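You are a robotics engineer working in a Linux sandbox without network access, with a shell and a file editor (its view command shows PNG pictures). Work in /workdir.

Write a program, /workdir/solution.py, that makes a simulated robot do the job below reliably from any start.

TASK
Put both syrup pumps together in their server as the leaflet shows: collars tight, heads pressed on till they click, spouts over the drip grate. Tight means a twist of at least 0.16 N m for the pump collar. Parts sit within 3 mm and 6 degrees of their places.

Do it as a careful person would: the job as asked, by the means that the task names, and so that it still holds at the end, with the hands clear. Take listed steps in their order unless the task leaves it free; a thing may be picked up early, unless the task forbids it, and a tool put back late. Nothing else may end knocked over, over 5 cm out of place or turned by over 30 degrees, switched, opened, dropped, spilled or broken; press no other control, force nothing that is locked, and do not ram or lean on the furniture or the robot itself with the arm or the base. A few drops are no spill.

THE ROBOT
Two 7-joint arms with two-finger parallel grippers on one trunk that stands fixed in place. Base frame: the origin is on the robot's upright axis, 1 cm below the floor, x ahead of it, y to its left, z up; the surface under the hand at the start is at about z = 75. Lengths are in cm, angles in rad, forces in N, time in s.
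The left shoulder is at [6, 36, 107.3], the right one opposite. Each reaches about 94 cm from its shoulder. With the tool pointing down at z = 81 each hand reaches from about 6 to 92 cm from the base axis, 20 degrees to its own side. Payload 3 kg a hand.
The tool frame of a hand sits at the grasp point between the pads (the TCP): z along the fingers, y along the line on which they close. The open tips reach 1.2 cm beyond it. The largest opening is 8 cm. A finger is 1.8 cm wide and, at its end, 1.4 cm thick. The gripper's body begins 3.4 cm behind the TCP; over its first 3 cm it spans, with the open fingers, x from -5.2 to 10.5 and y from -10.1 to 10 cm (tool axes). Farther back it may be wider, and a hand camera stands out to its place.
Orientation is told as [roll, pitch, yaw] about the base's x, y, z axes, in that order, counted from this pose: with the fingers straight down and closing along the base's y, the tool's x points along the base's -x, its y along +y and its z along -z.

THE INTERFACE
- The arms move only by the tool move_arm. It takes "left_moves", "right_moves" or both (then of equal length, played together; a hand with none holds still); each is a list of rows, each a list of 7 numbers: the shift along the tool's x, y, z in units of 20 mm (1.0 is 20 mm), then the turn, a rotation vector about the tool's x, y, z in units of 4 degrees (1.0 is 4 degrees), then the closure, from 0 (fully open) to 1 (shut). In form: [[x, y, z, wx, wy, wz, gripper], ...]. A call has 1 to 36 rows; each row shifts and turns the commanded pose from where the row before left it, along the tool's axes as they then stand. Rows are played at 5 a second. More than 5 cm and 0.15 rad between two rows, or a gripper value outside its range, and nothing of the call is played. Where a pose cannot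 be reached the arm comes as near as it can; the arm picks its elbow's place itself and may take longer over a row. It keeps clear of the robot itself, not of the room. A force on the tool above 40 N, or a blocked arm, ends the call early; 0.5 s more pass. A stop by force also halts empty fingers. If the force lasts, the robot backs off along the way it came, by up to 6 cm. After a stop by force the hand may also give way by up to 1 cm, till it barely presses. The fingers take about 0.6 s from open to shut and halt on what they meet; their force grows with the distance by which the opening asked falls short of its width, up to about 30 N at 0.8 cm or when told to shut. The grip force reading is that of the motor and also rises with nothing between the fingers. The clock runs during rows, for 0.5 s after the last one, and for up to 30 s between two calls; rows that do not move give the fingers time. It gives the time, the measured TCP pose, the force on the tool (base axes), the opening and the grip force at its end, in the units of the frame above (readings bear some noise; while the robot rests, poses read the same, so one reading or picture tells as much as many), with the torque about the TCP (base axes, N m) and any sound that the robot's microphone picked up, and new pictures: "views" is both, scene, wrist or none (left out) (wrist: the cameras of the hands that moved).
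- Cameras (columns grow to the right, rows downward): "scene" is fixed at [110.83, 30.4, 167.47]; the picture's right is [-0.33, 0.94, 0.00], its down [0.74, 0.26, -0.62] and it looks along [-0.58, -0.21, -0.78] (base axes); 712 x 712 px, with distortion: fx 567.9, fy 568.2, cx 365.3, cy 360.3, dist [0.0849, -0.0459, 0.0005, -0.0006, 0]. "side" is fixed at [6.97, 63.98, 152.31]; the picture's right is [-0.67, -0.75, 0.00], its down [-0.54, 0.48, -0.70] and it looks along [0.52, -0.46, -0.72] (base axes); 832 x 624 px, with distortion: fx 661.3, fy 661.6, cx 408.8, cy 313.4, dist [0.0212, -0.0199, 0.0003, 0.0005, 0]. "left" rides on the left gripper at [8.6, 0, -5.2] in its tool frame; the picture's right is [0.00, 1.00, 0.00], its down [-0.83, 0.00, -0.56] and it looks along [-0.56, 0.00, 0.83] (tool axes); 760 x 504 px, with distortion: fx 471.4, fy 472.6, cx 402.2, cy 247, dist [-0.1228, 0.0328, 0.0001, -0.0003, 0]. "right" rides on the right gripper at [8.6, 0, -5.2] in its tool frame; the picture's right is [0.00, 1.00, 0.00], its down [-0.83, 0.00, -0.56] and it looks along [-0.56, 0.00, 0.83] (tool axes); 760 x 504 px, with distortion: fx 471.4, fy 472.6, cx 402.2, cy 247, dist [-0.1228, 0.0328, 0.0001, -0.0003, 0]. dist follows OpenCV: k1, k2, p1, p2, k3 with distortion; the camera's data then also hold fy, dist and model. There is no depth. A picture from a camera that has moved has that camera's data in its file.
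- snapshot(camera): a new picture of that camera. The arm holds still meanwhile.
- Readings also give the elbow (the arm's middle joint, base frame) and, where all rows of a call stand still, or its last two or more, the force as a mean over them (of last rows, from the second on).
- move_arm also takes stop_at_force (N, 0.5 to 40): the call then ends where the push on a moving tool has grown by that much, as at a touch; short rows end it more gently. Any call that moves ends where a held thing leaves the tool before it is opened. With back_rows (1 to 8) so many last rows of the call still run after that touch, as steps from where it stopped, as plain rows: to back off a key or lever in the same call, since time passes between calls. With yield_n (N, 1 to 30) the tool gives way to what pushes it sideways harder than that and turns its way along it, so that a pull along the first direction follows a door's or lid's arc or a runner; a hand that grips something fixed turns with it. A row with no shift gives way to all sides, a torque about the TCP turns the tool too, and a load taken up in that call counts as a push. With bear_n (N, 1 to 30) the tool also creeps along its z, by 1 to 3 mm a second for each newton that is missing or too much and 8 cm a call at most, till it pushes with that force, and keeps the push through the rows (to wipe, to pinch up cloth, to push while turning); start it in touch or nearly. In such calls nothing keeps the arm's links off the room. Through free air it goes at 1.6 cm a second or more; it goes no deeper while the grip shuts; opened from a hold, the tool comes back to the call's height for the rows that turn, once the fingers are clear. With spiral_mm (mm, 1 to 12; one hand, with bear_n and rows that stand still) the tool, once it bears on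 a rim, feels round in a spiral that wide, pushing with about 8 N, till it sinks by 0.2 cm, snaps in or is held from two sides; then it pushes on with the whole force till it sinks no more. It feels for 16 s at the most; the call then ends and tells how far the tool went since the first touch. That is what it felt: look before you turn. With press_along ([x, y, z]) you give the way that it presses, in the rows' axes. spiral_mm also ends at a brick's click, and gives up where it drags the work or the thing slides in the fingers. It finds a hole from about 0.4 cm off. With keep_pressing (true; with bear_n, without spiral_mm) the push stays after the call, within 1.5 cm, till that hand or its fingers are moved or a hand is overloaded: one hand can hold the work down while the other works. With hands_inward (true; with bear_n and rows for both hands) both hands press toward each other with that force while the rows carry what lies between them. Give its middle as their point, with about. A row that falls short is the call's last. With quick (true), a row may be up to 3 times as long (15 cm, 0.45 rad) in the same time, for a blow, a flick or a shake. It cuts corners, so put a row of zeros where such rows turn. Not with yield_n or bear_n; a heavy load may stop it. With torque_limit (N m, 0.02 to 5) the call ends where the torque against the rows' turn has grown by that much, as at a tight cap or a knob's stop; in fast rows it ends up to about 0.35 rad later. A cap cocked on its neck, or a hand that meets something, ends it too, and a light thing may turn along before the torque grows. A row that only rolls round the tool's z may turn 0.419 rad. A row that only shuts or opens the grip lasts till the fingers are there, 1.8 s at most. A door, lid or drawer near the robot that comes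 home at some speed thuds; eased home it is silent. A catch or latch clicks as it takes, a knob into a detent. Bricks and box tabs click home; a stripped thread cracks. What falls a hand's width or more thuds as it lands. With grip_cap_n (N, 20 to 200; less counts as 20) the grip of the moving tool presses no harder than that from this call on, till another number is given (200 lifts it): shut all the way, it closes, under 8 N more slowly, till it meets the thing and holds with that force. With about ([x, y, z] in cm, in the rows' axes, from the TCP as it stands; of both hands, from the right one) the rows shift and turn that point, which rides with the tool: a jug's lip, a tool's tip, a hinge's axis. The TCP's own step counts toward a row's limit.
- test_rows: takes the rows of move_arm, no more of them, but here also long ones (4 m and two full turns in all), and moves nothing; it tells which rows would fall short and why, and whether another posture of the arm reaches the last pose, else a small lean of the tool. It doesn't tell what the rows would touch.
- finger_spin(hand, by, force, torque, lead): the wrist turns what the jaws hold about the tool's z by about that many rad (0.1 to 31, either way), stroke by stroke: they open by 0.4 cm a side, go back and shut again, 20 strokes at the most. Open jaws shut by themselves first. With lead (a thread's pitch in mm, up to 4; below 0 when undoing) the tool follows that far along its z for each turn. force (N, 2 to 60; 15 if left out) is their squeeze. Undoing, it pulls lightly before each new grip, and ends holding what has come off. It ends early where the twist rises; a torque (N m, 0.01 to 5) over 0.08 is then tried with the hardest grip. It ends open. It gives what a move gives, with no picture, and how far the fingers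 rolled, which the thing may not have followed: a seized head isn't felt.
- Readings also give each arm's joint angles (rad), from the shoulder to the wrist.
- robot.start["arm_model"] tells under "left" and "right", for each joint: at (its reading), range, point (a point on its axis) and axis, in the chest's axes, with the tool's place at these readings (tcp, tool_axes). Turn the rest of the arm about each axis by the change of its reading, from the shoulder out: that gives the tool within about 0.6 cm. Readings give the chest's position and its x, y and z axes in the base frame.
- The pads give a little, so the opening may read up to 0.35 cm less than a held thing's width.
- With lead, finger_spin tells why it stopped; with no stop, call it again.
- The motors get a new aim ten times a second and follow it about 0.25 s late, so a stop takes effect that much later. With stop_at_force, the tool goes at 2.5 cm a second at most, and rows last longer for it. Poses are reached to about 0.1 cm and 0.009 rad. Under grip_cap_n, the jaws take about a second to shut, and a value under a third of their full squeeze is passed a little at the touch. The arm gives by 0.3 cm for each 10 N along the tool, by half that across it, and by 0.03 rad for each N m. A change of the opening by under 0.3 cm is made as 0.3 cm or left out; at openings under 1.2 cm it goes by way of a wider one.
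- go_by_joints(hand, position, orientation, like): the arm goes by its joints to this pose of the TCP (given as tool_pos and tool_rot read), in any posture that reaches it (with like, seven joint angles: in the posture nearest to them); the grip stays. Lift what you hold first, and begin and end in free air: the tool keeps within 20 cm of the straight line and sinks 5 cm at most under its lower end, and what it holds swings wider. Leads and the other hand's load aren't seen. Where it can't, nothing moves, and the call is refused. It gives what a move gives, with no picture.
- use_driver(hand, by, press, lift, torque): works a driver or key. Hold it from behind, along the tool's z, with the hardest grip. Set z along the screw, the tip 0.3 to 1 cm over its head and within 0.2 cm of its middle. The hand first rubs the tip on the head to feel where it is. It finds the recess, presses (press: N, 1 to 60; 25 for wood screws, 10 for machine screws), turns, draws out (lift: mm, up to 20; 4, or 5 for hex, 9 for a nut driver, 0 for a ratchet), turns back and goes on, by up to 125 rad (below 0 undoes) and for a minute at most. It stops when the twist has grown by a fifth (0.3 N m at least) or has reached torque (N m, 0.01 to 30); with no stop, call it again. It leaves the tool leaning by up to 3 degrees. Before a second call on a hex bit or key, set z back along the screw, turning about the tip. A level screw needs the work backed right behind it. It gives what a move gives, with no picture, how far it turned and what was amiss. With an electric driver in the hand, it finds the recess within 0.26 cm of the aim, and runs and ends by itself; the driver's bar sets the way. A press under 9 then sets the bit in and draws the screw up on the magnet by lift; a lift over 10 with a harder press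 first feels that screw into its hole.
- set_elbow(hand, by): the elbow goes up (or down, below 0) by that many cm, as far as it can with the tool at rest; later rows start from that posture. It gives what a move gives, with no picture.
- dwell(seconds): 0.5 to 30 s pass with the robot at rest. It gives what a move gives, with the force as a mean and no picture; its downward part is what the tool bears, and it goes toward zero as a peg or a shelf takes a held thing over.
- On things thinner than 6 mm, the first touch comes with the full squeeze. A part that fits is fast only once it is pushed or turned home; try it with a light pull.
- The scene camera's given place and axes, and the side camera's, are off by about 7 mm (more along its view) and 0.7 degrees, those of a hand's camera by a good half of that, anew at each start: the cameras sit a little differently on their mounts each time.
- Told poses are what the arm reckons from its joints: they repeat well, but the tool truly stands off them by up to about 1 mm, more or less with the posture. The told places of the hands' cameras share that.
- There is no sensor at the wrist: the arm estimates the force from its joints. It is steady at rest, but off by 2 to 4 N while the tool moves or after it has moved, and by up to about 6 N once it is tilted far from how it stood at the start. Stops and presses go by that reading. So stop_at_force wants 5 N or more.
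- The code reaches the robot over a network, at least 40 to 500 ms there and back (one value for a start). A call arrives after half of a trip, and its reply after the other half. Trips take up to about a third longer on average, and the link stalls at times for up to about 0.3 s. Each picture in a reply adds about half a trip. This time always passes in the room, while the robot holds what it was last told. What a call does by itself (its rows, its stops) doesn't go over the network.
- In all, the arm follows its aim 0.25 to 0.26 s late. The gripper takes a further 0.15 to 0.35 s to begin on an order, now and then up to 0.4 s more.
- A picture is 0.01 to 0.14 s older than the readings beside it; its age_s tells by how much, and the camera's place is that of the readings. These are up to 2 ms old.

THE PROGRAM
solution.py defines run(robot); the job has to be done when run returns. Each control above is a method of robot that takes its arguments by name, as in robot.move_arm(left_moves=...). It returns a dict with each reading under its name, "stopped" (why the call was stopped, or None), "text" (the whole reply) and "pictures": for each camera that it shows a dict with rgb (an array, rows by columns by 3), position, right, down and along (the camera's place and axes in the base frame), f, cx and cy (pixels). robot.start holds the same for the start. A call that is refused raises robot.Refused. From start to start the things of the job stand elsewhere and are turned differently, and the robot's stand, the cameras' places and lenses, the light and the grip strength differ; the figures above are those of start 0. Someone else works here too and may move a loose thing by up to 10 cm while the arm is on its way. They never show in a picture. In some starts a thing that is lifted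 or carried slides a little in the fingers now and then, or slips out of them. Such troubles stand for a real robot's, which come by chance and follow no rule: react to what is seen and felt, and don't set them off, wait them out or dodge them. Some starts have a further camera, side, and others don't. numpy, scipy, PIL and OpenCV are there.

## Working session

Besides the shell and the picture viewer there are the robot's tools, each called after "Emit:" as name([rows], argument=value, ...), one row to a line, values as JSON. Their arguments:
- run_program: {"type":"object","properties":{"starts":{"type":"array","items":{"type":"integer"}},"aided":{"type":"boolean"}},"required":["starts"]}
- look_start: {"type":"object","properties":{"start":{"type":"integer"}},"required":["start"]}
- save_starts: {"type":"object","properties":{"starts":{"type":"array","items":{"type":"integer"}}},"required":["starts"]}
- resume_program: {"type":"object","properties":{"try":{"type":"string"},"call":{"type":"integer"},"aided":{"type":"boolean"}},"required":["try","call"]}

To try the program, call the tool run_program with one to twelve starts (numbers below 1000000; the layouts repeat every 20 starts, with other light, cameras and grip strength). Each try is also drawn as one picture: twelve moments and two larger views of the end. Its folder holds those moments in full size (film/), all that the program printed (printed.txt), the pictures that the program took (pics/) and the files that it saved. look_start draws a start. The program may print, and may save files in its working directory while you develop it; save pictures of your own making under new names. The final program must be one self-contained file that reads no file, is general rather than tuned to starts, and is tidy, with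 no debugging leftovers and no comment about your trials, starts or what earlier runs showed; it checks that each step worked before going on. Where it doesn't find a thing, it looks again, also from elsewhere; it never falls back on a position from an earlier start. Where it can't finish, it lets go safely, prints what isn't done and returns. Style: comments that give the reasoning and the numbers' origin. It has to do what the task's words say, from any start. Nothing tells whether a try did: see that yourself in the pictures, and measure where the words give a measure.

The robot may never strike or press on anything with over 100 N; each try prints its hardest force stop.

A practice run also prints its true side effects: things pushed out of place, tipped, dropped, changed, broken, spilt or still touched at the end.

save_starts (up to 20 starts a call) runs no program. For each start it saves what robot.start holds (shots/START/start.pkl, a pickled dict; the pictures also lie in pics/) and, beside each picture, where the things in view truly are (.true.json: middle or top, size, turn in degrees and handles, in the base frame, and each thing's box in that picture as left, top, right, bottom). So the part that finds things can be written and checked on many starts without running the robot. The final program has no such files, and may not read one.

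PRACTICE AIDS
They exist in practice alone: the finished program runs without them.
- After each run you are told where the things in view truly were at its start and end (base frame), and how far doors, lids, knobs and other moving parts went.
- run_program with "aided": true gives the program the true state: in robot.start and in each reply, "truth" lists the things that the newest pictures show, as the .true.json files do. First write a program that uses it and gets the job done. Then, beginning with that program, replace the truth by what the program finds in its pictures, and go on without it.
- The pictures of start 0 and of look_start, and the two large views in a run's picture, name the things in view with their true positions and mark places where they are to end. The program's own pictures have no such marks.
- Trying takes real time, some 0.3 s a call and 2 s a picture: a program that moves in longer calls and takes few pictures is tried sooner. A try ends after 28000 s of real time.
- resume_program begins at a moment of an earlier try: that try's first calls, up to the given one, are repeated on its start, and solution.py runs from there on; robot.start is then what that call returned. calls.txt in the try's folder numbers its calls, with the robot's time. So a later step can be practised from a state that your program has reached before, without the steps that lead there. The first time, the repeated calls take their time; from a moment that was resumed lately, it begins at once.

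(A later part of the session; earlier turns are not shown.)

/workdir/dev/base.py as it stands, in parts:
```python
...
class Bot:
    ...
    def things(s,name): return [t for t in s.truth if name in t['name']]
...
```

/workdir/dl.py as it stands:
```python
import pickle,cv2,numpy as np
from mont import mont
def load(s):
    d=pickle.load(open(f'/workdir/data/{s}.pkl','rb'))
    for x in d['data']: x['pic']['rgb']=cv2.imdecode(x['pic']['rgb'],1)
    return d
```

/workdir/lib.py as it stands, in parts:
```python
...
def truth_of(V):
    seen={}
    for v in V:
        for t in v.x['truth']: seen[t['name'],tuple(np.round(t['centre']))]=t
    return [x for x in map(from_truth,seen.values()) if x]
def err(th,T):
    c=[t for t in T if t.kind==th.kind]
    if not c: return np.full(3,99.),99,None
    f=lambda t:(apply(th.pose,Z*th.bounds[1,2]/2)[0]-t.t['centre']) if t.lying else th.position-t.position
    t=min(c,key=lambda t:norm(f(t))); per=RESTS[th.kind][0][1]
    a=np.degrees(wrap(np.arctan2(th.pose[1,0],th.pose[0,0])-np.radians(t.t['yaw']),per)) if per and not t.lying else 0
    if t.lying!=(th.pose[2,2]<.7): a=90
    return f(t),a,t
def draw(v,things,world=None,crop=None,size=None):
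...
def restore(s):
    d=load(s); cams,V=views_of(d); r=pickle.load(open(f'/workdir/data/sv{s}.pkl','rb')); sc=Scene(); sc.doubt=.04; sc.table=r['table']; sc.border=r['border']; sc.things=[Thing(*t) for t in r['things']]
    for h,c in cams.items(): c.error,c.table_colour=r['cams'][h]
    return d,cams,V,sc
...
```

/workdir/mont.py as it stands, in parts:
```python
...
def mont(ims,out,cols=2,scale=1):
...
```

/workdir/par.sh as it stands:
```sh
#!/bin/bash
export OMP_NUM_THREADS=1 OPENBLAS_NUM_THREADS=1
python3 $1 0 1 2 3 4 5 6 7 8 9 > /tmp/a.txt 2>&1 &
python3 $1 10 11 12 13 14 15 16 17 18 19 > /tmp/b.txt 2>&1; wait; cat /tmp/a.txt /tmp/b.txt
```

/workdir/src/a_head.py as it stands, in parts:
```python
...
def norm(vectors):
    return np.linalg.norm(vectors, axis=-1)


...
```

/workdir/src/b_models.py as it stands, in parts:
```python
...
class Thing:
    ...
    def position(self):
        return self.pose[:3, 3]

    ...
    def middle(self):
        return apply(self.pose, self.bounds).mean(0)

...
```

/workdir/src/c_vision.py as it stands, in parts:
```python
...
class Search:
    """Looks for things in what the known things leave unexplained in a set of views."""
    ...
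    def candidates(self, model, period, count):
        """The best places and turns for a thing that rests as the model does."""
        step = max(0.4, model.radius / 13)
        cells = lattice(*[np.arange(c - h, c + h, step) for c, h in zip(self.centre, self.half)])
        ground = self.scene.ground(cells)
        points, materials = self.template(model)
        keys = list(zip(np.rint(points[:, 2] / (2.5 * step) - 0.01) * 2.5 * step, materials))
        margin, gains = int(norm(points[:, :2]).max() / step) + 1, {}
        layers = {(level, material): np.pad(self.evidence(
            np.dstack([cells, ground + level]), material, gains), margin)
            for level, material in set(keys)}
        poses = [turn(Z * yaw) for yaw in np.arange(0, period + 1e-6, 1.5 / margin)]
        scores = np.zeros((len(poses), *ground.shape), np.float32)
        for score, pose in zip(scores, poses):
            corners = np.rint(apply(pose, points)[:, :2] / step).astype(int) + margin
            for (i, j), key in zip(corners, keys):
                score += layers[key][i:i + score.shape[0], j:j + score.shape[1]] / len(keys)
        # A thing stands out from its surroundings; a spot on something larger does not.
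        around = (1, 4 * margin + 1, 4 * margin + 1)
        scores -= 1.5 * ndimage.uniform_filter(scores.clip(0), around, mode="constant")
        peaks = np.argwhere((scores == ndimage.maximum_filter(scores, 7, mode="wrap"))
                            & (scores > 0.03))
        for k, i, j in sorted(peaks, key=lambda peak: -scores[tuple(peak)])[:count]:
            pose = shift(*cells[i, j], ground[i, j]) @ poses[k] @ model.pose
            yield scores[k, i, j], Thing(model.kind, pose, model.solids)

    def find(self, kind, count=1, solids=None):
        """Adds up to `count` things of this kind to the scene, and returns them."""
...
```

```bash
cd /workdir && cat > t6.py <<'E'
from lib import *
import sys,time,collections
for s in map(int,sys.argv[1:]):
    d,cams,V,sc=restore(s); V=[v for v in V if v.tag!='survey']; R=[]; base=sc.things[:]
    for a,b in zip(V[::2],V[1::2]):
        k,pos=a.tag; T=truth_of([a,b]); out=[]
        for vs in([a],[b],[a,b]):
            sc.things=[t for t in base if not(t.kind==k and min(norm(t.position[:2]-pos[:2]),norm(t.middle[:2]-pos[:2]))<1.5)]; t0=time.time()
            S=Search(sc,vs,pos[:2],(3,3)); f=S.find(k)
            if not f: print(s,k,np.round(pos,1),len(vs),'MISS',[(round(float(x),2),round(float(y),2)) for x,y,_ in S.rated[:3]]); out.append(None); continue
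            th=f[0]; u=sc.fit(f,vs,.3); e,an,t=err(th,T); sco=[x for x,y,z in S.rated if z is th][0]
            ims=[draw(v,f,sc.things,th,220) for v in vs] if len(vs)==2 else None
            z0=th.position[2]; sc.fit(f,vs,.3,(.5,.5,.5,0,0,.1))
            out.append(dict(e=e,an=an,u=u,sco=sco,dz=th.position[2]-z0,ims=ims,ecam=e@vs[0].tool[:3,:3],t=time.time()-t0,lying=t.lying))
        R.append((s,k,out)); del a.raw_colours,b.raw_colours
    pickle.dump(R,open(f'data/cl{s}.pkl','wb'))
E
cat > t7.py <<'E'
from lib import *
import sys
R=sum([pickle.load(open(f'data/cl{s}.pkl','rb')) for s in range(20)],[])
for k in COUNTS:
    r=[(s,o) for s,kk,o in R if kk==k and all(o)]
    if not r: continue
    E=np.array([o[2]['e'] for s,o in r]); D=np.array([norm(o[0]['e']-o[1]['e']) for s,o in r]); P=lambda a,q=(50,90,100):np.percentile(a,q)
    print(k,len(r),'truth',P(norm(E[:,:2])),'a-b',P(D),'worst',r[D.argmax()][0],'toolx',np.median([o[i]['ecam'][:2] for s,o in r for i in(0,1)],0),'freez-true',P([o[2]['dz']+o[2]['e'][2] for s,o in r],(10,50,90)),'u',P([o[i]['u'] for s,o in r for i in(0,1)],(0,10,50)),'sc',P([o[i]['sco'] for s,o in r for i in(0,1)],(0,50)),'t',round(np.mean([o[2]['t'] for s,o in r]),1))
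if len(sys.argv)>1:
    ims=[]
    for k in sys.argv[1:]:
        r=sorted([(o[2]['u'],s,o[2]['ims']) for s,kk,o in R if kk==k and o[2]],key=lambda x:x[0]); n=20//len(sys.argv[1:])
        for u,s,i in r[:n-1]+[r[len(r)//2]]: cv2.putText(i[0],f'{s} {u:.2f}',(3,15),0,.5,(0,255,255),1); ims+=i
    mont(ims,'v/a.png',8,1)
E
./par.sh t6.py; python3 t7.py ball spring plunger collar head
```

```text
0 grate [38.2  4.5 74.9] 1 MISS []
0 grate [38.2  4.5 74.9] 1 MISS []
0 grate [38.2  4.5 74.9] 2 MISS []
0 server [59.6  9.2 74.9] 1 MISS []
0 server [59.6  9.2 74.9] 1 MISS []
0 server [59.6  9.2 74.9] 2 MISS []
0 barrel [60.7 49.  74.9] 1 MISS [(0.05, 0.68), (0.07, 0.13), (0.04, 0.06)]
0 barrel [60.7 49.  74.9] 1 MISS [(0.05, 0.8), (0.08, 0.14), (0.04, 0.06)]
0 barrel [60.7 49.  74.9] 2 MISS [(0.06, 0.74), (0.05, 0.07), (0.04, 0.05)]
0 barrel [67.1 34.1 74.9] 1 MISS [(0.05, 0.64), (0.09, 0.16), (0.06, 0.02)]
0 barrel [67.1 34.1 74.9] 1 MISS [(0.05, 0.34), (0.06, 0.18)]
0 barrel [67.1 34.1 74.9] 2 MISS [(0.06, 0.69), (0.06, 0.11), (0.04, 0.08)]
0 server [59.6  9.2 74.9] 1 MISS []
0 server [59.6  9.2 74.9] 1 MISS []
0 server [59.6  9.2 74.9] 2 MISS []
0 ball [ 63.7 -32.4  74.9] 1 MISS [(0.24, 0.17)]
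0 ball [ 63.7 -32.4  74.9] 1 MISS [(0.27, 0.11)]
0 ball [ 63.7 -32.4  74.9] 2 MISS [(0.32, 0.12)]
0 ball [ 74.5 -28.7  74.9] 1 MISS [(0.27, 0.2)]
0 ball [ 74.5 -28.7  74.9] 1 MISS [(0.3, 0.16)]
0 ball [ 74.5 -28.7  74.9] 2 MISS [(0.29, 0.15)]
1 barrel [34.1 46.3 74.4] 1 MISS [(0.07, 0.57), (0.03, 0.04), (0.08, 0.05)]
1 barrel [34.1 46.3 74.4] 1 MISS [(0.06, 0.29), (0.04, 0.11)]
1 barrel [34.1 46.3 74.4] 2 MISS [(0.07, 0.58), (0.06, 0.07), (0.03, 0.06)]
1 grate [35.1  8.1 74.4] 1 MISS [(0.04, 0.08), (0.03, 0.27), (0.03, 0.04)]
1 grate [35.1  8.1 74.4] 1 MISS [(0.04, 0.1), (0.04, 0.14), (0.04, 0.14)]
1 grate [35.1  8.1 74.4] 2 MISS [(0.05, 0.32), (0.05, 0.06), (0.04, 0.09)]
1 barrel [48.2 49.2 74.4] 1 MISS [(0.06, 0.78), (0.05, 0.2)]
1 barrel [48.2 49.2 74.4] 1 MISS [(0.04, 0.27), (0.04, 0.19)]
1 barrel [48.2 49.2 74.4] 2 MISS [(0.06, 0.27)]
1 server [53.6  6.7 74.4] 1 MISS []
1 server [53.6  6.7 74.4] 1 MISS []
1 server [53.6  6.7 74.4] 2 MISS []
1 ball [31.4 -5.4 74.4] 1 MISS [(0.29, 0.15)]
1 ball [31.4 -5.4 74.4] 1 MISS [(0.26, 0.25)]
1 ball [31.4 -5.4 74.4] 2 MISS [(0.34, 0.14)]
1 ball [ 35.2 -11.2  74.4] 1 MISS [(0.26, 0.21)]
1 ball [ 35.2 -11.2  74.4] 1 MISS [(0.26, 0.23)]
1 ball [ 35.2 -11.2  74.4] 2 MISS [(0.29, 0.17)]
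1 server [53.6  6.7 74.4] 1 MISS []
1 server [53.6  6.7 74.4] 1 MISS []
1 server [53.6  6.7 74.4] 2 MISS []
1 spring [ 62.4 -17.8  74.4] 2 MISS [(0.46, 0.36), (0.25, 0.21), (0.24, 0.12)]
2 grate [28.2 21.3 74. ] 1 MISS [(0.04, 0.7), (0.04, 0.05)]
2 grate [28.2 21.3 74. ] 1 MISS [(0.04, 0.6), (0.04, 0.6), (0.03, 0.05)]
2 grate [28.2 21.3 74. ] 2 MISS [(0.05, 0.64), (0.04, 0.05)]
2 barrel [42.  48.4 74. ] 1 MISS [(0.06, 0.8), (0.08, 0.17), (0.06, 0.14)]
2 barrel [42.  48.4 74. ] 1 MISS [(0.05, 0.79), (0.08, 0.21), (0.06, 0.1)]
2 barrel [42.  48.4 74. ] 2 MISS [(0.07, 0.66), (0.06, 0.08), (0.05, 0.09)]
2 server [49.6 10.2 74. ] 1 MISS []
2 server [49.6 10.2 74. ] 1 MISS []
2 server [49.6 10.2 74. ] 2 MISS []
2 barrel [57.4 31.2 74. ] 1 MISS [(0.07, 0.3), (0.08, 0.11), (0.08, 0.14)]
2 barrel [57.4 31.2 74. ] 1 MISS [(0.05, 0.64), (0.04, 0.07)]
2 barrel [57.4 31.2 74. ] 2 MISS [(0.06, 0.28), (0.04, 0.04), (0.03, 0.05)]
2 ball [25.4  5.7 74. ] 1 MISS [(0.33, 0.14)]
2 ball [25.4  5.7 74. ] 1 MISS [(0.31, 0.21)]
2 ball [25.4  5.7 74. ] 2 MISS [(0.26, 0.17)]
2 spring [ 37.3 -15.6  74. ] 1 MISS [(0.12, 0.1), (0.25, 0.24), (0.08, 0.11)]
2 spring [ 37.3 -15.6  74. ] 1 MISS [(0.16, 0.13), (0.33, 0.24)]
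2 spring [ 37.3 -15.6  74. ] 2 MISS [(0.28, 0.29)]
2 server [49.6 10.2 74. ] 1 MISS []
2 server [49.6 10.2 74. ] 1 MISS []
2 server [49.6 10.2 74. ] 2 MISS []
3 head [41.9 36.1 73.5] 1 MISS [(0.04, 0.62), (0.03, 0.4)]
3 head [41.9 36.1 73.5] 1 MISS []
3 head [41.9 36.1 73.5] 2 MISS []
3 grate [ 45.2 -11.   73.5] 1 MISS [(0.04, 0.61), (0.03, 0.02)]
3 grate [ 45.2 -11.   73.5] 1 MISS [(0.04, 0.59), (0.03, 0.07), (0.03, 0.38)]
3 grate [ 45.2 -11.   73.5] 2 MISS [(0.05, 0.45), (0.04, 0.05), (0.03, 0.08)]
3 collar [46.4 10.7 73.5] 2 MISS [(0.47, 0.29)]
3 collar [58.4 31.5 73.5] 2 MISS [(0.48, 0.31)]
3 server [65.1 -4.4 73.5] 1 MISS []
3 server [65.1 -4.4 73.5] 1 MISS []
3 server [65.1 -4.4 73.5] 2 MISS []
3 barrel [73.5 18.  73.5] 1 MISS [(0.07, 0.76), (0.07, 0.17), (0.05, 0.07)]
3 barrel [73.5 18.  73.5] 1 MISS [(0.05, 0.84), (0.06, 0.17), (0.04, 0.07)]
3 barrel [73.5 18.  73.5] 2 MISS [(0.07, 0.59), (0.04, 0.05)]
3 barrel [85.5 32.9 73.5] 1 MISS [(0.04, 0.6)]
3 barrel [85.5 32.9 73.5] 1 MISS [(0.05, 0.04), (0.04, 0.05), (0.11, 0.2)]
3 barrel [85.5 32.9 73.5] 2 MISS [(0.04, 0.65), (0.04, 0.1)]
3 ball [ 53.6 -47.9  73.5] 1 MISS [(0.27, 0.18)]
3 ball [ 53.6 -47.9  73.5] 1 MISS [(0.24, 0.24)]
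3 ball [ 53.6 -47.9  73.5] 2 MISS [(0.26, 0.19)]
3 ball [ 63.7 -50.3  73.5] 1 MISS [(0.3, 0.25)]
3 ball [ 63.7 -50.3  73.5] 1 MISS [(0.25, 0.22)]
3 ball [ 63.7 -50.3  73.5] 2 MISS [(0.28, 0.2)]
3 server [65.1 -4.4 73.5] 1 MISS []
3 server [65.1 -4.4 73.5] 1 MISS []
3 server [65.1 -4.4 73.5] 2 MISS []
4 grate [38.7 14.3 74.6] 1 MISS []
4 grate [38.7 14.3 74.6] 1 MISS [(0.04, 0.64), (0.04, 0.04), (0.04, 0.06)]
4 grate [38.7 14.3 74.6] 2 MISS []
4 server [59.4 17.3 74.6] 1 MISS []
4 server [59.4 17.3 74.6] 1 MISS []
4 server [59.4 17.3 74.6] 2 MISS []
4 barrel [74.5 47.6 74.6] 1 MISS [(0.05, 0.83), (0.03, 0.06)]
4 barrel [74.5 47.6 74.6] 1 MISS [(0.07, 0.32), (0.11, 0.1), (0.09, 0.07)]
4 barrel [74.5 47.6 74.6] 2 MISS [(0.07, 0.76), (0.06, 0.04), (0.04, 0.07)]
4 barrel [77.1 32.  74.6] 1 MISS [(0.07, 0.26), (0.09, 0.17), (0.07, 0.06)]
4 barrel [77.1 32.  74.6] 1 MISS [(0.05, 0.6), (0.05, 0.2)]
4 barrel [77.1 32.  74.6] 2 MISS [(0.07, 0.59), (0.05, 0.05), (0.05, 0.03)]
4 ball [ 38.3 -18.4  74.6] 1 MISS [(0.19, 0.1)]
4 ball [ 38.3 -18.4  74.6] 1 MISS [(0.19, 0.22)]
4 ball [ 38.3 -18.4  74.6] 2 MISS [(0.23, 0.15)]
4 ball [ 49.9 -23.   74.6] 1 MISS [(0.24, 0.14)]
4 ball [ 49.9 -23.   74.6] 1 MISS [(0.25, 0.12)]
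4 ball [ 49.9 -23.   74.6] 2 MISS [(0.31, 0.12)]
4 server [59.4 17.3 74.6] 1 MISS []
4 server [59.4 17.3 74.6] 1 MISS []
4 server [59.4 17.3 74.6] 2 MISS []
4 plunger [ 67.6 -15.1  75.4] 1 MISS [(0.22, 0.3), (0.13, 0.3), (0.12, 0.05)]
4 plunger [ 68.7 -10.3  75.4] 1 MISS [(0.22, 0.26), (0.13, 0.27), (0.12, 0.05)]
5 head [39.1 20.5 74.5] 2 MISS [(0.32, 0.16), (0.32, 0.29), (0.31, 0.18)]
5 grate [41.3  1.  74.5] 1 MISS []
5 grate [41.3  1.  74.5] 1 MISS [(0.03, 0.47)]
5 grate [41.3  1.  74.5] 2 MISS [(0.04, 0.19), (0.03, 0.07)]
5 barrel [60.2 24.7 74.5] 1 MISS [(0.05, 0.77), (0.09, 0.06)]
5 barrel [60.2 24.7 74.5] 1 MISS [(0.05, 0.8), (0.03, 0.05)]
5 barrel [60.2 24.7 74.5] 2 MISS [(0.06, 0.67)]
5 server [61.3 -1.3 74.5] 1 MISS []
5 server [61.3 -1.3 74.5] 1 MISS []
5 server [61.3 -1.3 74.5] 2 MISS []
5 barrel [61.8 38.6 74.5] 1 MISS [(0.05, 0.76), (0.07, 0.13)]
5 barrel [61.8 38.6 74.5] 1 MISS [(0.06, 0.75), (0.05, 0.13)]
5 barrel [61.8 38.6 74.5] 2 MISS [(0.06, 0.53)]
5 ball [ 43.8 -27.3  74.5] 1 MISS [(0.16, 0.24)]
5 ball [ 43.8 -27.3  74.5] 1 MISS [(0.23, 0.22)]
5 ball [ 43.8 -27.3  74.5] 2 MISS [(0.15, 0.23)]
5 ball [ 44.3 -22.4  74.5] 1 MISS [(0.22, 0.27)]
5 ball [ 44.3 -22.4  74.5] 1 MISS [(0.17, 0.16)]
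5 ball [ 44.3 -22.4  74.5] 2 MISS [(0.15, 0.24)]
5 plunger [ 49.7 -43.5  73.6] 1 MISS [(0.11, 0.07), (0.16, 0.45), (0.15, 0.12)]
5 plunger [ 49.7 -43.5  73.6] 1 MISS [(0.15, 0.09), (0.22, 0.32), (0.22, 0.36)]
5 server [61.3 -1.3 74.5] 1 MISS []
5 server [61.3 -1.3 74.5] 1 MISS []
5 server [61.3 -1.3 74.5] 2 MISS []
5 plunger [78.7 -5.3 74.5] 1 MISS [(0.04, 0.65), (0.07, 0.15), (0.07, 0.11)]
6 grate [29.7  7.6 73.5] 1 MISS []
6 grate [29.7  7.6 73.5] 1 MISS []
6 grate [29.7  7.6 73.5] 2 MISS [(0.04, 0.07), (0.03, 0.07)]
6 barrel [46.4 37.3 73.5] 1 MISS [(0.08, 0.74), (0.08, 0.05), (0.08, 0.16)]
6 barrel [46.4 37.3 73.5] 1 MISS [(0.06, 0.81)]
6 barrel [46.4 37.3 73.5] 2 MISS [(0.08, 0.62)]
6 server [49.1 16.6 73.5] 1 MISS []
6 server [49.1 16.6 73.5] 1 MISS []
6 server [49.1 16.6 73.5] 2 MISS []
6 barrel [61.3 51.4 73.5] 1 MISS [(0.05, 0.8), (0.04, 0.04)]
6 barrel [61.3 51.4 73.5] 1 MISS [(0.09, 0.29), (0.08, 0.01), (0.07, 0.03)]
6 barrel [61.3 51.4 73.5] 2 MISS [(0.08, 0.72), (0.06, 0.04), (0.04, 0.05)]
6 collar [71.5 36.6 73.5] 2 MISS [(0.39, 0.31)]
6 ball [ 28.  -12.3  73.5] 1 MISS [(0.36, 0.11)]
6 ball [ 28.  -12.3  73.5] 1 MISS [(0.28, 0.17)]
6 ball [ 28.  -12.3  73.5] 2 MISS [(0.39, 0.12)]
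6 server [49.1 16.6 73.5] 1 MISS []
6 server [49.1 16.6 73.5] 1 MISS []
6 server [49.1 16.6 73.5] 2 MISS []
6 ball [52.7 -0.6 73.5] 1 MISS [(0.19, 0.25)]
6 ball [52.7 -0.6 73.5] 1 MISS [(0.27, 0.21)]
6 ball [52.7 -0.6 73.5] 2 MISS [(0.28, 0.2)]
6 plunger [63.4 12.3 73.5] 1 MISS [(0.09, 0.6), (0.09, 0.5), (0.09, 0.42)]
7 grate [35.4  0.  74.1] 1 MISS []
7 grate [35.4  0.  74.1] 1 MISS []
7 grate [35.4  0.  74.1] 2 MISS []
7 server [54.1  4.2 74.1] 1 MISS []
7 server [54.1  4.2 74.1] 1 MISS []
7 server [54.1  4.2 74.1] 2 MISS []
7 barrel [69.9 23.5 74.1] 1 MISS [(0.05, 0.41), (0.06, 0.09)]
7 barrel [69.9 23.5 74.1] 1 MISS [(0.06, 0.78), (0.04, 0.12)]
7 barrel [69.9 23.5 74.1] 2 MISS [(0.06, 0.41)]
7 barrel [72.8 38.2 74.1] 1 MISS [(0.05, 0.82), (0.09, 0.1), (0.03, 0.16)]
7 barrel [72.8 38.2 74.1] 1 MISS [(0.04, 0.23), (0.04, 0.1)]
7 barrel [72.8 38.2 74.1] 2 MISS [(0.05, 0.36), (0.05, 0.04), (0.04, 0.04)]
7 ball [ 50.7 -35.2  74.1] 1 MISS [(0.27, 0.18)]
7 ball [ 50.7 -35.2  74.1] 1 MISS [(0.25, 0.17)]
7 ball [ 50.7 -35.2  74.1] 2 MISS [(0.28, 0.18)]
7 ball [ 52.3 -39.1  74.1] 1 MISS [(0.28, 0.12)]
7 ball [ 52.3 -39.1  74.1] 1 MISS [(0.28, 0.14)]
7 ball [ 52.3 -39.1  74.1] 2 MISS [(0.3, 0.11)]
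7 server [54.1  4.2 74.1] 1 MISS []
7 server [54.1  4.2 74.1] 1 MISS []
7 server [54.1  4.2 74.1] 2 MISS []
7 plunger [ 58.4 -24.7  74.9] 1 MISS [(0.23, 0.33), (0.14, 0.07), (0.13, 0.28)]
7 spring [ 63.6 -36.2  73.6] 1 MISS [(0.15, 0.13), (0.29, 0.31)]
7 spring [ 63.6 -36.2  73.6] 1 MISS [(0.15, 0.08), (0.29, 0.21), (0.07, 0.08)]
7 spring [ 63.6 -36.2  73.6] 2 MISS [(0.13, 0.09), (0.36, 0.22)]
8 grate [38.3 -4.9 73.1] 1 MISS []
8 grate [38.3 -4.9 73.1] 1 MISS [(0.04, 0.1), (0.03, 0.03)]
8 grate [38.3 -4.9 73.1] 2 MISS [(0.03, 0.06)]
8 server [57.  -6.7 73.1] 1 MISS []
8 server [57.  -6.7 73.1] 1 MISS []
8 server [57.  -6.7 73.1] 2 MISS []
8 barrel [69.  28.2 73.1] 1 MISS [(0.04, 0.55), (0.06, 0.12), (0.04, 0.02)]
8 barrel [69.  28.2 73.1] 1 MISS [(0.03, 0.32), (0.09, 0.11), (0.05, 0.02)]
8 barrel [69.  28.2 73.1] 2 MISS [(0.05, 0.58), (0.06, 0.07), (0.06, 0.07)]
8 barrel [71.7 14.2 73.1] 1 MISS [(0.04, 0.33), (0.1, 0.13), (0.07, 0.03)]
8 barrel [71.7 14.2 73.1] 1 MISS [(0.05, 0.31), (0.07, 0.14), (0.04, 0.02)]
8 barrel [71.7 14.2 73.1] 2 MISS [(0.05, 0.37), (0.08, 0.07), (0.06, 0.1)]
8 ball [ 45.7 -43.   73.1] 1 MISS [(0.23, 0.22)]
8 ball [ 45.7 -43.   73.1] 1 MISS [(0.16, 0.25)]
8 ball [ 45.7 -43.   73.1] 2 MISS [(0.15, 0.19)]
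8 server [57.  -6.7 73.1] 1 MISS []
8 server [57.  -6.7 73.1] 1 MISS []
8 server [57.  -6.7 73.1] 2 MISS []
8 ball [ 66.3 -26.   73.9] 1 MISS [(0.36, 0.2)]
8 ball [ 66.3 -26.   73.9] 1 MISS [(0.23, 0.18)]
8 ball [ 66.3 -26.   73.9] 2 MISS [(0.34, 0.17)]
8 plunger [ 73.1 -10.   73.1] 1 MISS [(0.03, 0.65), (0.1, 0.1), (0.1, 0.17)]
8 plunger [ 73.1 -10.   73.1] 1 MISS [(0.13, 0.62), (0.1, 0.19), (0.1, 0.11)]
8 plunger [ 73.1 -10.   73.1] 2 MISS [(0.1, 0.59), (0.11, 0.13), (0.11, 0.11)]
9 grate [43.8 14.4 73.9] 1 MISS []
9 grate [43.8 14.4 73.9] 1 MISS []
9 grate [43.8 14.4 73.9] 2 MISS []
9 server [61.3 14.4 73.9] 1 MISS []
9 server [61.3 14.4 73.9] 1 MISS []
9 server [61.3 14.4 73.9] 2 MISS []
9 barrel [63.1 54.  73.9] 1 MISS [(0.06, 0.27), (0.08, 0.14), (0.05, 0.02)]
9 barrel [63.1 54.  73.9] 1 MISS [(0.06, 0.24), (0.05, 0.13)]
9 barrel [63.1 54.  73.9] 2 MISS [(0.07, 0.28), (0.04, 0.06), (0.04, 0.03)]
9 barrel [78.  41.3 73.9] 1 MISS [(0.06, 0.26), (0.06, 0.18), (0.04, 0.05)]
9 barrel [78.  41.3 73.9] 1 MISS [(0.07, 0.75), (0.05, 0.17)]
9 barrel [78.  41.3 73.9] 2 MISS [(0.06, 0.25), (0.04, 0.07), (0.03, 0.1)]
9 server [61.3 14.4 73.9] 1 MISS []
9 server [61.3 14.4 73.9] 1 MISS []
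9 server [61.3 14.4 73.9] 2 MISS []
9 ball [ 65.5 -20.9  74.7] 1 MISS [(0.34, 0.21)]
9 ball [ 65.5 -20.9  74.7] 1 MISS [(0.28, 0.12)]
9 ball [ 65.5 -20.9  74.7] 2 MISS [(0.34, 0.18)]
9 ball [67.  -9.8 74.7] 1 MISS [(0.33, 0.3)]
9 ball [67.  -9.8 74.7] 1 MISS [(0.28, 0.24)]
9 ball [67.  -9.8 74.7] 2 MISS [(0.34, 0.21)]
10 grate [28.1  2.2 73.6] 1 MISS [(0.04, 0.6), (0.03, 0.06), (0.03, 0.24)]
10 grate [28.1  2.2 73.6] 1 MISS [(0.04, 0.62), (0.03, 0.06)]
10 grate [28.1  2.2 73.6] 2 MISS [(0.05, 0.61), (0.04, 0.06), (0.04, 0.04)]
10 server [51.   3.9 73.6] 1 MISS []
10 server [51.   3.9 73.6] 1 MISS []
10 server [51.   3.9 73.6] 2 MISS []
10 barrel [51.1 32.7 73.6] 1 MISS [(0.05, 0.48), (0.1, 0.05), (0.07, 0.16)]
10 barrel [51.1 32.7 73.6] 1 MISS [(0.05, 0.49), (0.03, 0.07)]
10 barrel [51.1 32.7 73.6] 2 MISS [(0.06, 0.53), (0.04, 0.03), (0.03, 0.04)]
10 barrel [56.6 46.3 73.6] 1 MISS [(0.05, 0.33), (0.03, 0.06)]
10 barrel [56.6 46.3 73.6] 1 MISS [(0.05, 0.33), (0.1, 0.07), (0.07, 0.06)]
10 barrel [56.6 46.3 73.6] 2 MISS [(0.06, 0.35), (0.04, 0.03), (0.04, 0.03)]
10 server [51.   3.9 73.6] 1 MISS []
10 server [51.   3.9 73.6] 1 MISS []
10 server [51.   3.9 73.6] 2 MISS []
10 ball [ 60.6 -19.   73.6] 1 MISS [(0.32, 0.16)]
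10 ball [ 60.6 -19.   73.6] 1 MISS [(0.27, 0.25)]
10 ball [ 60.6 -19.   73.6] 2 MISS [(0.3, 0.25)]
10 ball [ 65.5 -14.7  73.6] 1 MISS [(0.3, 0.19)]
10 ball [ 65.5 -14.7  73.6] 1 MISS [(0.23, 0.3)]
10 ball [ 65.5 -14.7  73.6] 2 MISS [(0.25, 0.31)]
11 grate [52.4 12.5 74.9] 1 MISS []
11 grate [52.4 12.5 74.9] 1 MISS []
11 grate [52.4 12.5 74.9] 2 MISS [(0.03, 0.58)]
11 barrel [55.2 56.5 74.9] 1 MISS [(0.06, 0.04), (0.04, 0.61), (0.11, 0.05)]
11 barrel [55.2 56.5 74.9] 1 MISS [(0.04, 0.29), (0.11, 0.07), (0.05, 0.03)]
11 barrel [55.2 56.5 74.9] 2 MISS [(0.05, 0.25), (0.09, 0.03), (0.06, 0.05)]
11 barrel [69.4 50.7 74.9] 1 MISS [(0.04, 0.27), (0.1, 0.07), (0.06, 0.04)]
11 barrel [69.4 50.7 74.9] 1 MISS [(0.04, 0.27), (0.09, 0.1), (0.06, 0.07)]
11 barrel [69.4 50.7 74.9] 2 MISS [(0.05, 0.26), (0.08, 0.05), (0.06, 0.06)]
11 server [80.5 25.4 74.9] 1 MISS []
11 server [80.5 25.4 74.9] 1 MISS []
11 server [80.5 25.4 74.9] 2 MISS []
11 ball [ 46.4 -18.3  74.9] 1 MISS [(0.28, 0.15)]
11 ball [ 46.4 -18.3  74.9] 1 MISS [(0.25, 0.24)]
11 ball [ 46.4 -18.3  74.9] 2 MISS [(0.33, 0.22)]
11 ball [ 56.7 -12.   74.9] 1 MISS [(0.23, 0.19)]
11 ball [ 56.7 -12.   74.9] 1 MISS [(0.24, 0.25)]
11 ball [ 56.7 -12.   74.9] 2 MISS [(0.25, 0.18)]
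11 spring [ 61.6 -23.6  74.5] 1 MISS [(0.18, 0.1), (0.31, 0.24)]
11 spring [ 61.6 -23.6  74.5] 1 MISS [(0.16, 0.12), (0.35, 0.24)]
11 spring [ 61.6 -23.6  74.5] 2 MISS [(0.11, 0.1), (0.4, 0.24)]
11 server [80.5 25.4 74.9] 1 MISS []
11 server [80.5 25.4 74.9] 1 MISS []
11 server [80.5 25.4 74.9] 2 MISS []
12 grate [34.7 16.  74.9] 1 MISS [(0.03, 0.07), (0.03, 0.02)]
12 grate [34.7 16.  74.9] 1 MISS [(0.04, 0.66), (0.04, 0.05), (0.04, 0.03)]
12 grate [34.7 16.  74.9] 2 MISS [(0.04, 0.06), (0.04, 0.6), (0.04, 0.05)]
12 server [52.7 12.  74.9] 1 MISS []
12 server [52.7 12.  74.9] 1 MISS []
12 server [52.7 12.  74.9] 2 MISS []
12 barrel [60.  33.9 74.9] 1 MISS [(0.05, 0.25), (0.08, 0.2), (0.05, 0.02)]
12 barrel [60.  33.9 74.9] 1 MISS [(0.07, 0.75), (0.08, 0.17), (0.04, 0.04)]
12 barrel [60.  33.9 74.9] 2 MISS [(0.07, 0.25), (0.07, 0.12), (0.06, 0.09)]
12 barrel [74.4 45.  74.9] 1 MISS [(0.07, 0.77), (0.1, 0.03), (0.08, 0.06)]
12 barrel [74.4 45.  74.9] 1 MISS [(0.06, 0.82), (0.05, 0.07), (0.04, 0.07)]
12 barrel [74.4 45.  74.9] 2 MISS [(0.08, 0.77), (0.07, 0.04), (0.05, 0.04)]
12 ball [ 51.  -26.7  74.9] 1 MISS [(0.21, 0.22)]
12 ball [ 51.  -26.7  74.9] 1 MISS [(0.25, 0.23)]
12 ball [ 51.  -26.7  74.9] 2 MISS [(0.24, 0.23)]
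12 server [52.7 12.  74.9] 1 MISS []
12 server [52.7 12.  74.9] 1 MISS []
12 server [52.7 12.  74.9] 2 MISS []
12 ball [70.8  5.9 74.9] 1 MISS [(0.12, 0.19)]
12 ball [70.8  5.9 74.9] 1 MISS [(0.14, 0.34)]
12 ball [70.8  5.9 74.9] 2 MISS [(0.1, 0.24)]
13 head [25.  42.7 74.6] 1 MISS [(0.25, 0.24), (0.24, 0.2), (0.23, 0.21)]
13 grate [27.4  8.8 74.6] 1 MISS [(0.04, 0.67), (0.04, 0.09), (0.04, 0.05)]
13 grate [27.4  8.8 74.6] 1 MISS [(0.04, 0.71), (0.04, 0.05), (0.04, 0.08)]
13 grate [27.4  8.8 74.6] 2 MISS [(0.05, 0.68), (0.05, 0.04), (0.04, 0.08)]
13 server [46.6 10.2 74.6] 1 MISS []
13 server [46.6 10.2 74.6] 1 MISS []
13 server [46.6 10.2 74.6] 2 MISS []
13 barrel [50.2 38.5 74.6] 1 MISS [(0.05, 0.81), (0.05, 0.21)]
13 barrel [50.2 38.5 74.6] 1 MISS [(0.08, 0.27), (0.06, 0.18)]
13 barrel [50.2 38.5 74.6] 2 MISS [(0.07, 0.35)]
13 barrel [67.3 25.5 74.6] 1 MISS [(0.05, 0.55), (0.09, 0.05), (0.03, 0.06)]
13 barrel [67.3 25.5 74.6] 1 MISS [(0.06, 0.57), (0.03, 0.06)]
13 barrel [67.3 25.5 74.6] 2 MISS [(0.07, 0.5)]
13 ball [ 28.4 -23.9  74.6] 1 MISS [(0.26, 0.23)]
13 ball [ 28.4 -23.9  74.6] 1 MISS [(0.2, 0.25)]
13 ball [ 28.4 -23.9  74.6] 2 MISS [(0.29, 0.25)]
13 server [46.6 10.2 74.6] 1 MISS []
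13 server [46.6 10.2 74.6] 1 MISS []
13 server [46.6 10.2 74.6] 2 MISS []
13 ball [ 61.6 -14.5  74.6] 1 MISS [(0.29, 0.21)]
13 ball [ 61.6 -14.5  74.6] 1 MISS [(0.39, 0.22)]
13 ball [ 61.6 -14.5  74.6] 2 MISS [(0.43, 0.2)]
14 grate [38.2  5.9 74.8] 1 MISS [(0.03, 0.68)]
14 grate [38.2  5.9 74.8] 1 MISS []
14 grate [38.2  5.9 74.8] 2 MISS []
14 server [54.6  6.3 74.8] 1 MISS []
14 server [54.6  6.3 74.8] 1 MISS []
14 server [54.6  6.3 74.8] 2 MISS []
14 barrel [58.7 45.3 74.8] 1 MISS [(0.07, 0.27), (0.06, 0.06), (0.05, 0.06)]
14 barrel [58.7 45.3 74.8] 1 MISS [(0.05, 0.39)]
14 barrel [58.7 45.3 74.8] 2 MISS [(0.07, 0.27)]
14 barrel [74.7 33.7 74.8] 1 MISS [(0.03, 0.77), (0.05, 0.16)]
14 barrel [74.7 33.7 74.8] 1 MISS [(0.05, 0.8), (0.09, 0.08), (0.08, 0.18)]
14 barrel [74.7 33.7 74.8] 2 MISS [(0.05, 0.74), (0.07, 0.11), (0.04, 0.02)]
14 ball [ 42.9 -13.1  74.8] 1 MISS [(0.2, 0.2)]
14 ball [ 42.9 -13.1  74.8] 1 MISS [(0.23, 0.19)]
14 ball [ 42.9 -13.1  74.8] 2 MISS [(0.15, 0.17)]
14 server [54.6  6.3 74.8] 1 MISS []
14 server [54.6  6.3 74.8] 1 MISS []
14 server [54.6  6.3 74.8] 2 MISS []
14 ball [ 59.2 -32.4  74.8] 1 MISS [(0.12, 0.15)]
14 ball [ 59.2 -32.4  74.8] 1 MISS [(0.24, 0.28)]
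14 ball [ 59.2 -32.4  74.8] 2 MISS [(0.16, 0.19)]
15 grate [35.3  0.  74.7] 1 MISS []
15 grate [35.3  0.  74.7] 1 MISS []
15 grate [35.3  0.  74.7] 2 MISS []
15 barrel [49.6 40.4 74.7] 1 MISS [(0.06, 0.28), (0.08, 0.08), (0.08, 0.12)]
15 barrel [49.6 40.4 74.7] 1 MISS [(0.04, 0.64)]
15 barrel [49.6 40.4 74.7] 2 MISS [(0.06, 0.63), (0.04, 0.04)]
15 server [58.7  4.1 74.7] 1 MISS []
15 server [58.7  4.1 74.7] 1 MISS []
15 server [58.7  4.1 74.7] 2 MISS []
15 barrel [70.  25.4 74.7] 1 MISS [(0.05, 0.25)]
15 barrel [70.  25.4 74.7] 1 MISS [(0.06, 0.24), (0.09, 0.03), (0.04, 0.01)]
15 barrel [70.  25.4 74.7] 2 MISS [(0.06, 0.27)]
15 ball [ 31.4 -31.9  74.7] 1 MISS [(0.14, 0.21)]
15 ball [ 31.4 -31.9  74.7] 1 MISS [(0.2, 0.19)]
15 ball [ 31.4 -31.9  74.7] 2 MISS [(0.19, 0.21)]
15 spring [ 48.5 -11.6  74.7] 1 MISS [(0.09, 0.27), (0.2, 0.25)]
15 spring [ 48.5 -11.6  74.7] 1 MISS [(0.15, 0.07), (0.36, 0.25), (0.09, 0.1)]
15 spring [ 48.5 -11.6  74.7] 2 MISS [(0.34, 0.26)]
15 server [58.7  4.1 74.7] 1 MISS []
15 server [58.7  4.1 74.7] 1 MISS []
15 server [58.7  4.1 74.7] 2 MISS []
15 spring [ 61.4 -35.8  74.3] 1 MISS [(0.09, 0.11), (0.16, 0.24), (0.13, 0.17)]
15 spring [ 61.4 -35.8  74.3] 1 MISS [(0.1, 0.24), (0.19, 0.27)]
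15 spring [ 61.4 -35.8  74.3] 2 MISS [(0.22, 0.18)]
15 ball [ 66.4 -14.   74.7] 1 MISS [(0.19, 0.37)]
15 ball [ 66.4 -14.   74.7] 2 MISS [(0.29, 0.36)]
16 grate [ 33.6 -12.2  74.7] 1 MISS []
16 grate [ 33.6 -12.2  74.7] 1 MISS []
16 grate [ 33.6 -12.2  74.7] 2 MISS []
16 collar [51.7 19.1 74.7] 2 MISS [(0.49, 0.36)]
16 server [53.3 -0.7 74.7] 1 MISS []
16 server [53.3 -0.7 74.7] 1 MISS []
16 server [53.3 -0.7 74.7] 2 MISS []
16 barrel [75.9  8.7 74.7] 1 MISS [(0.04, 0.28), (0.06, 0.2)]
16 barrel [75.9  8.7 74.7] 1 MISS [(0.07, 0.59), (0.05, 0.71), (0.05, 0.22)]
16 barrel [75.9  8.7 74.7] 2 MISS [(0.06, 0.34), (0.04, 0.09), (0.03, 0.11)]
16 barrel [81.4 23.3 74.7] 1 MISS [(0.06, 0.5), (0.06, 0.21), (0.03, 0.06)]
16 barrel [81.4 23.3 74.7] 1 MISS [(0.03, 0.31), (0.06, 0.21)]
16 barrel [81.4 23.3 74.7] 2 MISS [(0.06, 0.49), (0.04, 0.12), (0.03, 0.15)]
16 ball [ 40.8 -30.6  74.7] 1 MISS [(0.34, 0.25)]
16 ball [ 40.8 -30.6  74.7] 1 MISS [(0.26, 0.18)]
16 ball [ 40.8 -30.6  74.7] 2 MISS [(0.38, 0.25)]
16 server [53.3 -0.7 74.7] 1 MISS []
16 server [53.3 -0.7 74.7] 1 MISS []
16 server [53.3 -0.7 74.7] 2 MISS []
16 ball [ 59.3 -25.9  75.5] 1 MISS [(0.31, 0.33)]
16 ball [ 59.3 -25.9  75.5] 2 MISS [(0.32, 0.32)]
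16 spring [67.6  0.  74.7] 1 MISS []
17 grate [33.7 -7.  73.6] 1 MISS []
17 grate [33.7 -7.  73.6] 1 MISS []
17 grate [33.7 -7.  73.6] 2 MISS [(0.03, 0.63)]
17 server [56.1  0.2 73.6] 1 MISS []
17 server [56.1  0.2 73.6] 1 MISS []
17 server [56.1  0.2 73.6] 2 MISS []
17 barrel [64.9 35.1 73.6] 1 MISS [(0.06, 0.8)]
17 barrel [64.9 35.1 73.6] 1 MISS [(0.06, 0.72), (0.07, 0.06)]
17 barrel [64.9 35.1 73.6] 2 MISS [(0.06, 0.68)]
17 barrel [66.7 20.2 73.6] 1 MISS [(0.06, 0.61), (0.07, 0.08)]
17 barrel [66.7 20.2 73.6] 1 MISS [(0.05, 0.8), (0.03, 0.07)]
17 barrel [66.7 20.2 73.6] 2 MISS [(0.07, 0.62)]
17 ball [ 28.2 -29.6  73.6] 1 MISS [(0.21, 0.25)]
17 ball [ 28.2 -29.6  73.6] 1 MISS [(0.29, 0.32)]
17 ball [ 28.2 -29.6  73.6] 2 MISS [(0.32, 0.3)]
17 spring [ 29.  -25.8  73.6] 1 MISS [(0.28, 0.3), (0.37, 0.3)]
17 spring [ 29.  -25.8  73.6] 2 MISS [(0.29, 0.3), (0.4, 0.23)]
17 ball [40.1 -9.9 73.6] 1 MISS [(0.35, 0.2)]
17 ball [40.1 -9.9 73.6] 1 MISS [(0.33, 0.31), (0.09, 0.36)]
17 ball [40.1 -9.9 73.6] 2 MISS [(0.38, 0.26), (0.05, 0.0)]
17 plunger [ 42.5 -12.3  72.9] 1 MISS [(0.13, 0.06), (0.07, 0.07), (0.23, 0.24)]
17 plunger [ 42.5 -12.3  72.9] 2 MISS [(0.13, 0.06), (0.31, 0.31), (0.22, 0.1)]
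17 server [56.1  0.2 73.6] 1 MISS []
17 server [56.1  0.2 73.6] 1 MISS []
17 server [56.1  0.2 73.6] 2 MISS []
18 grate [35.7  0.2 74.4] 1 MISS []
18 grate [35.7  0.2 74.4] 1 MISS []
18 grate [35.7  0.2 74.4] 2 MISS []
18 server [58.  -2.7 74.4] 1 MISS []
18 server [58.  -2.7 74.4] 1 MISS []
18 server [58.  -2.7 74.4] 2 MISS []
18 barrel [61.8 14.6 74.4] 1 MISS [(0.04, 0.71), (0.05, 0.16)]
18 barrel [61.8 14.6 74.4] 1 MISS [(0.05, 0.1), (0.11, 0.07), (0.09, 0.19)]
18 barrel [61.8 14.6 74.4] 2 MISS [(0.05, 0.77), (0.04, 0.29), (0.06, 0.13)]
18 barrel [61.8 33.9 74.4] 1 MISS [(0.07, 0.74), (0.06, 0.12), (0.05, 0.06)]
18 barrel [61.8 33.9 74.4] 1 MISS [(0.05, 0.68), (0.04, 0.08)]
18 barrel [61.8 33.9 74.4] 2 MISS [(0.07, 0.72), (0.04, 0.05)]
18 head [71.3 13.2 74.4] 1 MISS [(0.05, 0.86), (0.05, 0.8), (0.03, 0.79)]
18 ball [27.2  1.7 74.4] 1 MISS [(0.28, 0.14)]
18 ball [27.2  1.7 74.4] 1 MISS [(0.25, 0.22), (0.1, 0.09)]
18 ball [27.2  1.7 74.4] 2 MISS [(0.26, 0.25)]
18 spring [ 29.9 -14.4  74.4] 1 MISS [(0.1, 0.51)]
18 ball [ 55.2 -34.9  75.2] 1 MISS [(0.25, 0.19)]
18 ball [ 55.2 -34.9  75.2] 2 MISS [(0.3, 0.24)]
18 server [58.  -2.7 74.4] 1 MISS []
18 server [58.  -2.7 74.4] 1 MISS []
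18 server [58.  -2.7 74.4] 2 MISS []
19 grate [34.9  6.6 73.2] 1 MISS [(0.04, 0.62), (0.04, 0.06)]
19 grate [34.9  6.6 73.2] 1 MISS []
19 grate [34.9  6.6 73.2] 2 MISS [(0.03, 0.58)]
19 barrel [43.2 51.6 73.2] 1 MISS [(0.04, 0.27), (0.09, 0.12), (0.04, 0.02)]
19 barrel [43.2 51.6 73.2] 1 MISS [(0.06, 0.27), (0.05, 0.12)]
19 barrel [43.2 51.6 73.2] 2 MISS [(0.06, 0.28), (0.04, 0.06), (0.04, 0.04)]
19 server [53.4 11.4 73.2] 1 MISS []
19 server [53.4 11.4 73.2] 1 MISS []
19 server [53.4 11.4 73.2] 2 MISS []
19 barrel [64.4 30.3 73.2] 1 MISS [(0.05, 0.3), (0.06, 0.1)]
19 barrel [64.4 30.3 73.2] 1 MISS [(0.06, 0.27), (0.11, 0.1), (0.05, 0.02)]
19 barrel [64.4 30.3 73.2] 2 MISS [(0.07, 0.27), (0.05, 0.04), (0.04, 0.05)]
19 ball [35.  -6.8 73.2] 1 MISS [(0.3, 0.15)]
19 ball [35.  -6.8 73.2] 1 MISS [(0.33, 0.21)]
19 ball [35.  -6.8 73.2] 2 MISS [(0.26, 0.13)]
19 ball [42.3 -7.1 73.2] 1 MISS [(0.27, 0.18)]
19 ball [42.3 -7.1 73.2] 1 MISS [(0.4, 0.15)]
19 ball [42.3 -7.1 73.2] 2 MISS [(0.26, 0.15)]
19 server [53.4 11.4 73.2] 1 MISS []
19 server [53.4 11.4 73.2] 1 MISS []
19 server [53.4 11.4 73.2] 2 MISS []
head 34 truth [0.09 0.17 0.28] a-b [0.13 0.19 0.24] worst 16 toolx [-0.09  0.02] freez-true [-0.17  0.09  0.15] u [0.54 0.61 0.66] sc [0.22 0.28] t 0.4
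collar 36 truth [0.07 0.15 0.24] a-b [0.09 0.17 0.2 ] worst 16 toolx [-0.06  0.01] freez-true [-0.01  0.04  0.13] u [0.49 0.59 0.67] sc [0.33 0.4 ] t 0.2
plunger 32 truth [0.08 0.14 0.18] a-b [0.14 0.34 0.94] worst 18 toolx [-0.07  0.01] freez-true [-0.16 -0.    0.28] u [0.42 0.62 0.69] sc [0.13 0.25] t 0.4
spring 31 truth [0.07 0.12 0.19] a-b [0.14 0.31 0.41] worst 1 toolx [-0.07  0.01] freez-true [-0.24 -0.13  0.1 ] u [0.43 0.48 0.57] sc [0.19 0.37] t 0.3Traceback (most recent call last):
  File "/workdir/t7.py", line 13, in <module>
    for u,s,i in r[:n-1]+[r[len(r)//2]]: cv2.putText(i[0],f'{s} {u:.2f}',(3,15),0,.5,(0,255,255),1); ims+=i
                          ~^^^^^^^^^^^
IndexError: list index out of range
```

```bash
cd /workdir && python3 - <<'E'
s=open('src/c_vision.py').read()
s=s.replace("        scores -= 1.5 * ndimage.uniform_filter(scores.clip(0), (1, 4 * margin + 1, 4 * margin + 1))\n","        around = (1, 4 * margin + 1, 4 * margin + 1)\n        scores -= 1.5 * ndimage.uniform_filter(scores.clip(0), around, mode=\"constant\")\n")
open('src/c_vision.py','w').write(s)
s=open('t6.py').read()
s=s.replace("import sys,time,collections","import sys,time,collections,lib\nlib.is_convincing=lambda *a:True").replace("(3,3)","(4,4)")
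open('t6.py','w').write(s)
E
./par.sh t6.py | head -20; python3 t7.py ball spring plunger barrel 2>&1 | tail -12
```

```text
3 head [41.9 36.1 73.5] 1 MISS []
3 head [41.9 36.1 73.5] 2 MISS []
16 spring [67.6  0.  74.7] 1 MISS []
server 40 truth [0.08 0.13 2.51] a-b [1.91 3.81 7.48] worst 2 toolx [0.04 0.01] freez-true [-0.14 -0.06  0.05] u [0.05 0.13 0.72] sc [0.07 0.09] t 0.6
grate 20 truth [3.77 4.61 4.83] a-b [0.61 3.67 4.42] worst 12 toolx [ 0.07 -0.  ] freez-true [-0.34 -0.14  0.01] u [0.3  0.39 0.45] sc [0.21 0.23] t 0.3
barrel 40 truth [0.08 0.12 0.15] a-b [0.09 0.16 0.19] worst 5 toolx [-0.04  0.02] freez-true [-0.09 -0.02  0.06] u [0.57 0.68 0.75] sc [0.22 0.38] t 0.6
head 37 truth [0.1  0.18 0.28] a-b [0.14 0.23 3.26] worst 18 toolx [-0.1   0.03] freez-true [-0.17  0.08  0.15] u [0.54 0.61 0.66] sc [0.07 0.38] t 0.4
collar 40 truth [0.07 0.14 0.24] a-b [0.1  0.19 0.23] worst 3 toolx [-0.06  0.01] freez-true [-0.    0.05  0.14] u [0.49 0.57 0.66] sc [0.29 0.46] t 0.2
plunger 40 truth [0.08 0.14 0.18] a-b [0.14 0.39 8.36] worst 5 toolx [-0.06  0.01] freez-true [-0.16 -0.    0.19] u [0.18 0.57 0.67] sc [0.07 0.25] t 0.5
spring 39 truth [0.07 0.13 3.54] a-b [0.15 0.4  2.55] worst 17 toolx [-0.08  0.01] freez-true [-0.24 -0.13  0.16] u [0.22 0.31 0.55] sc [0.05 0.36] t 0.3
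ball 39 truth [0.12 0.24 0.35] a-b [0.13 0.35 0.54] worst 9 toolx [-0.03 -0.02] freez-true [-0.28 -0.08  0.23] u [0.09 0.14 0.22] sc [0.12 0.28] t 0.2
```

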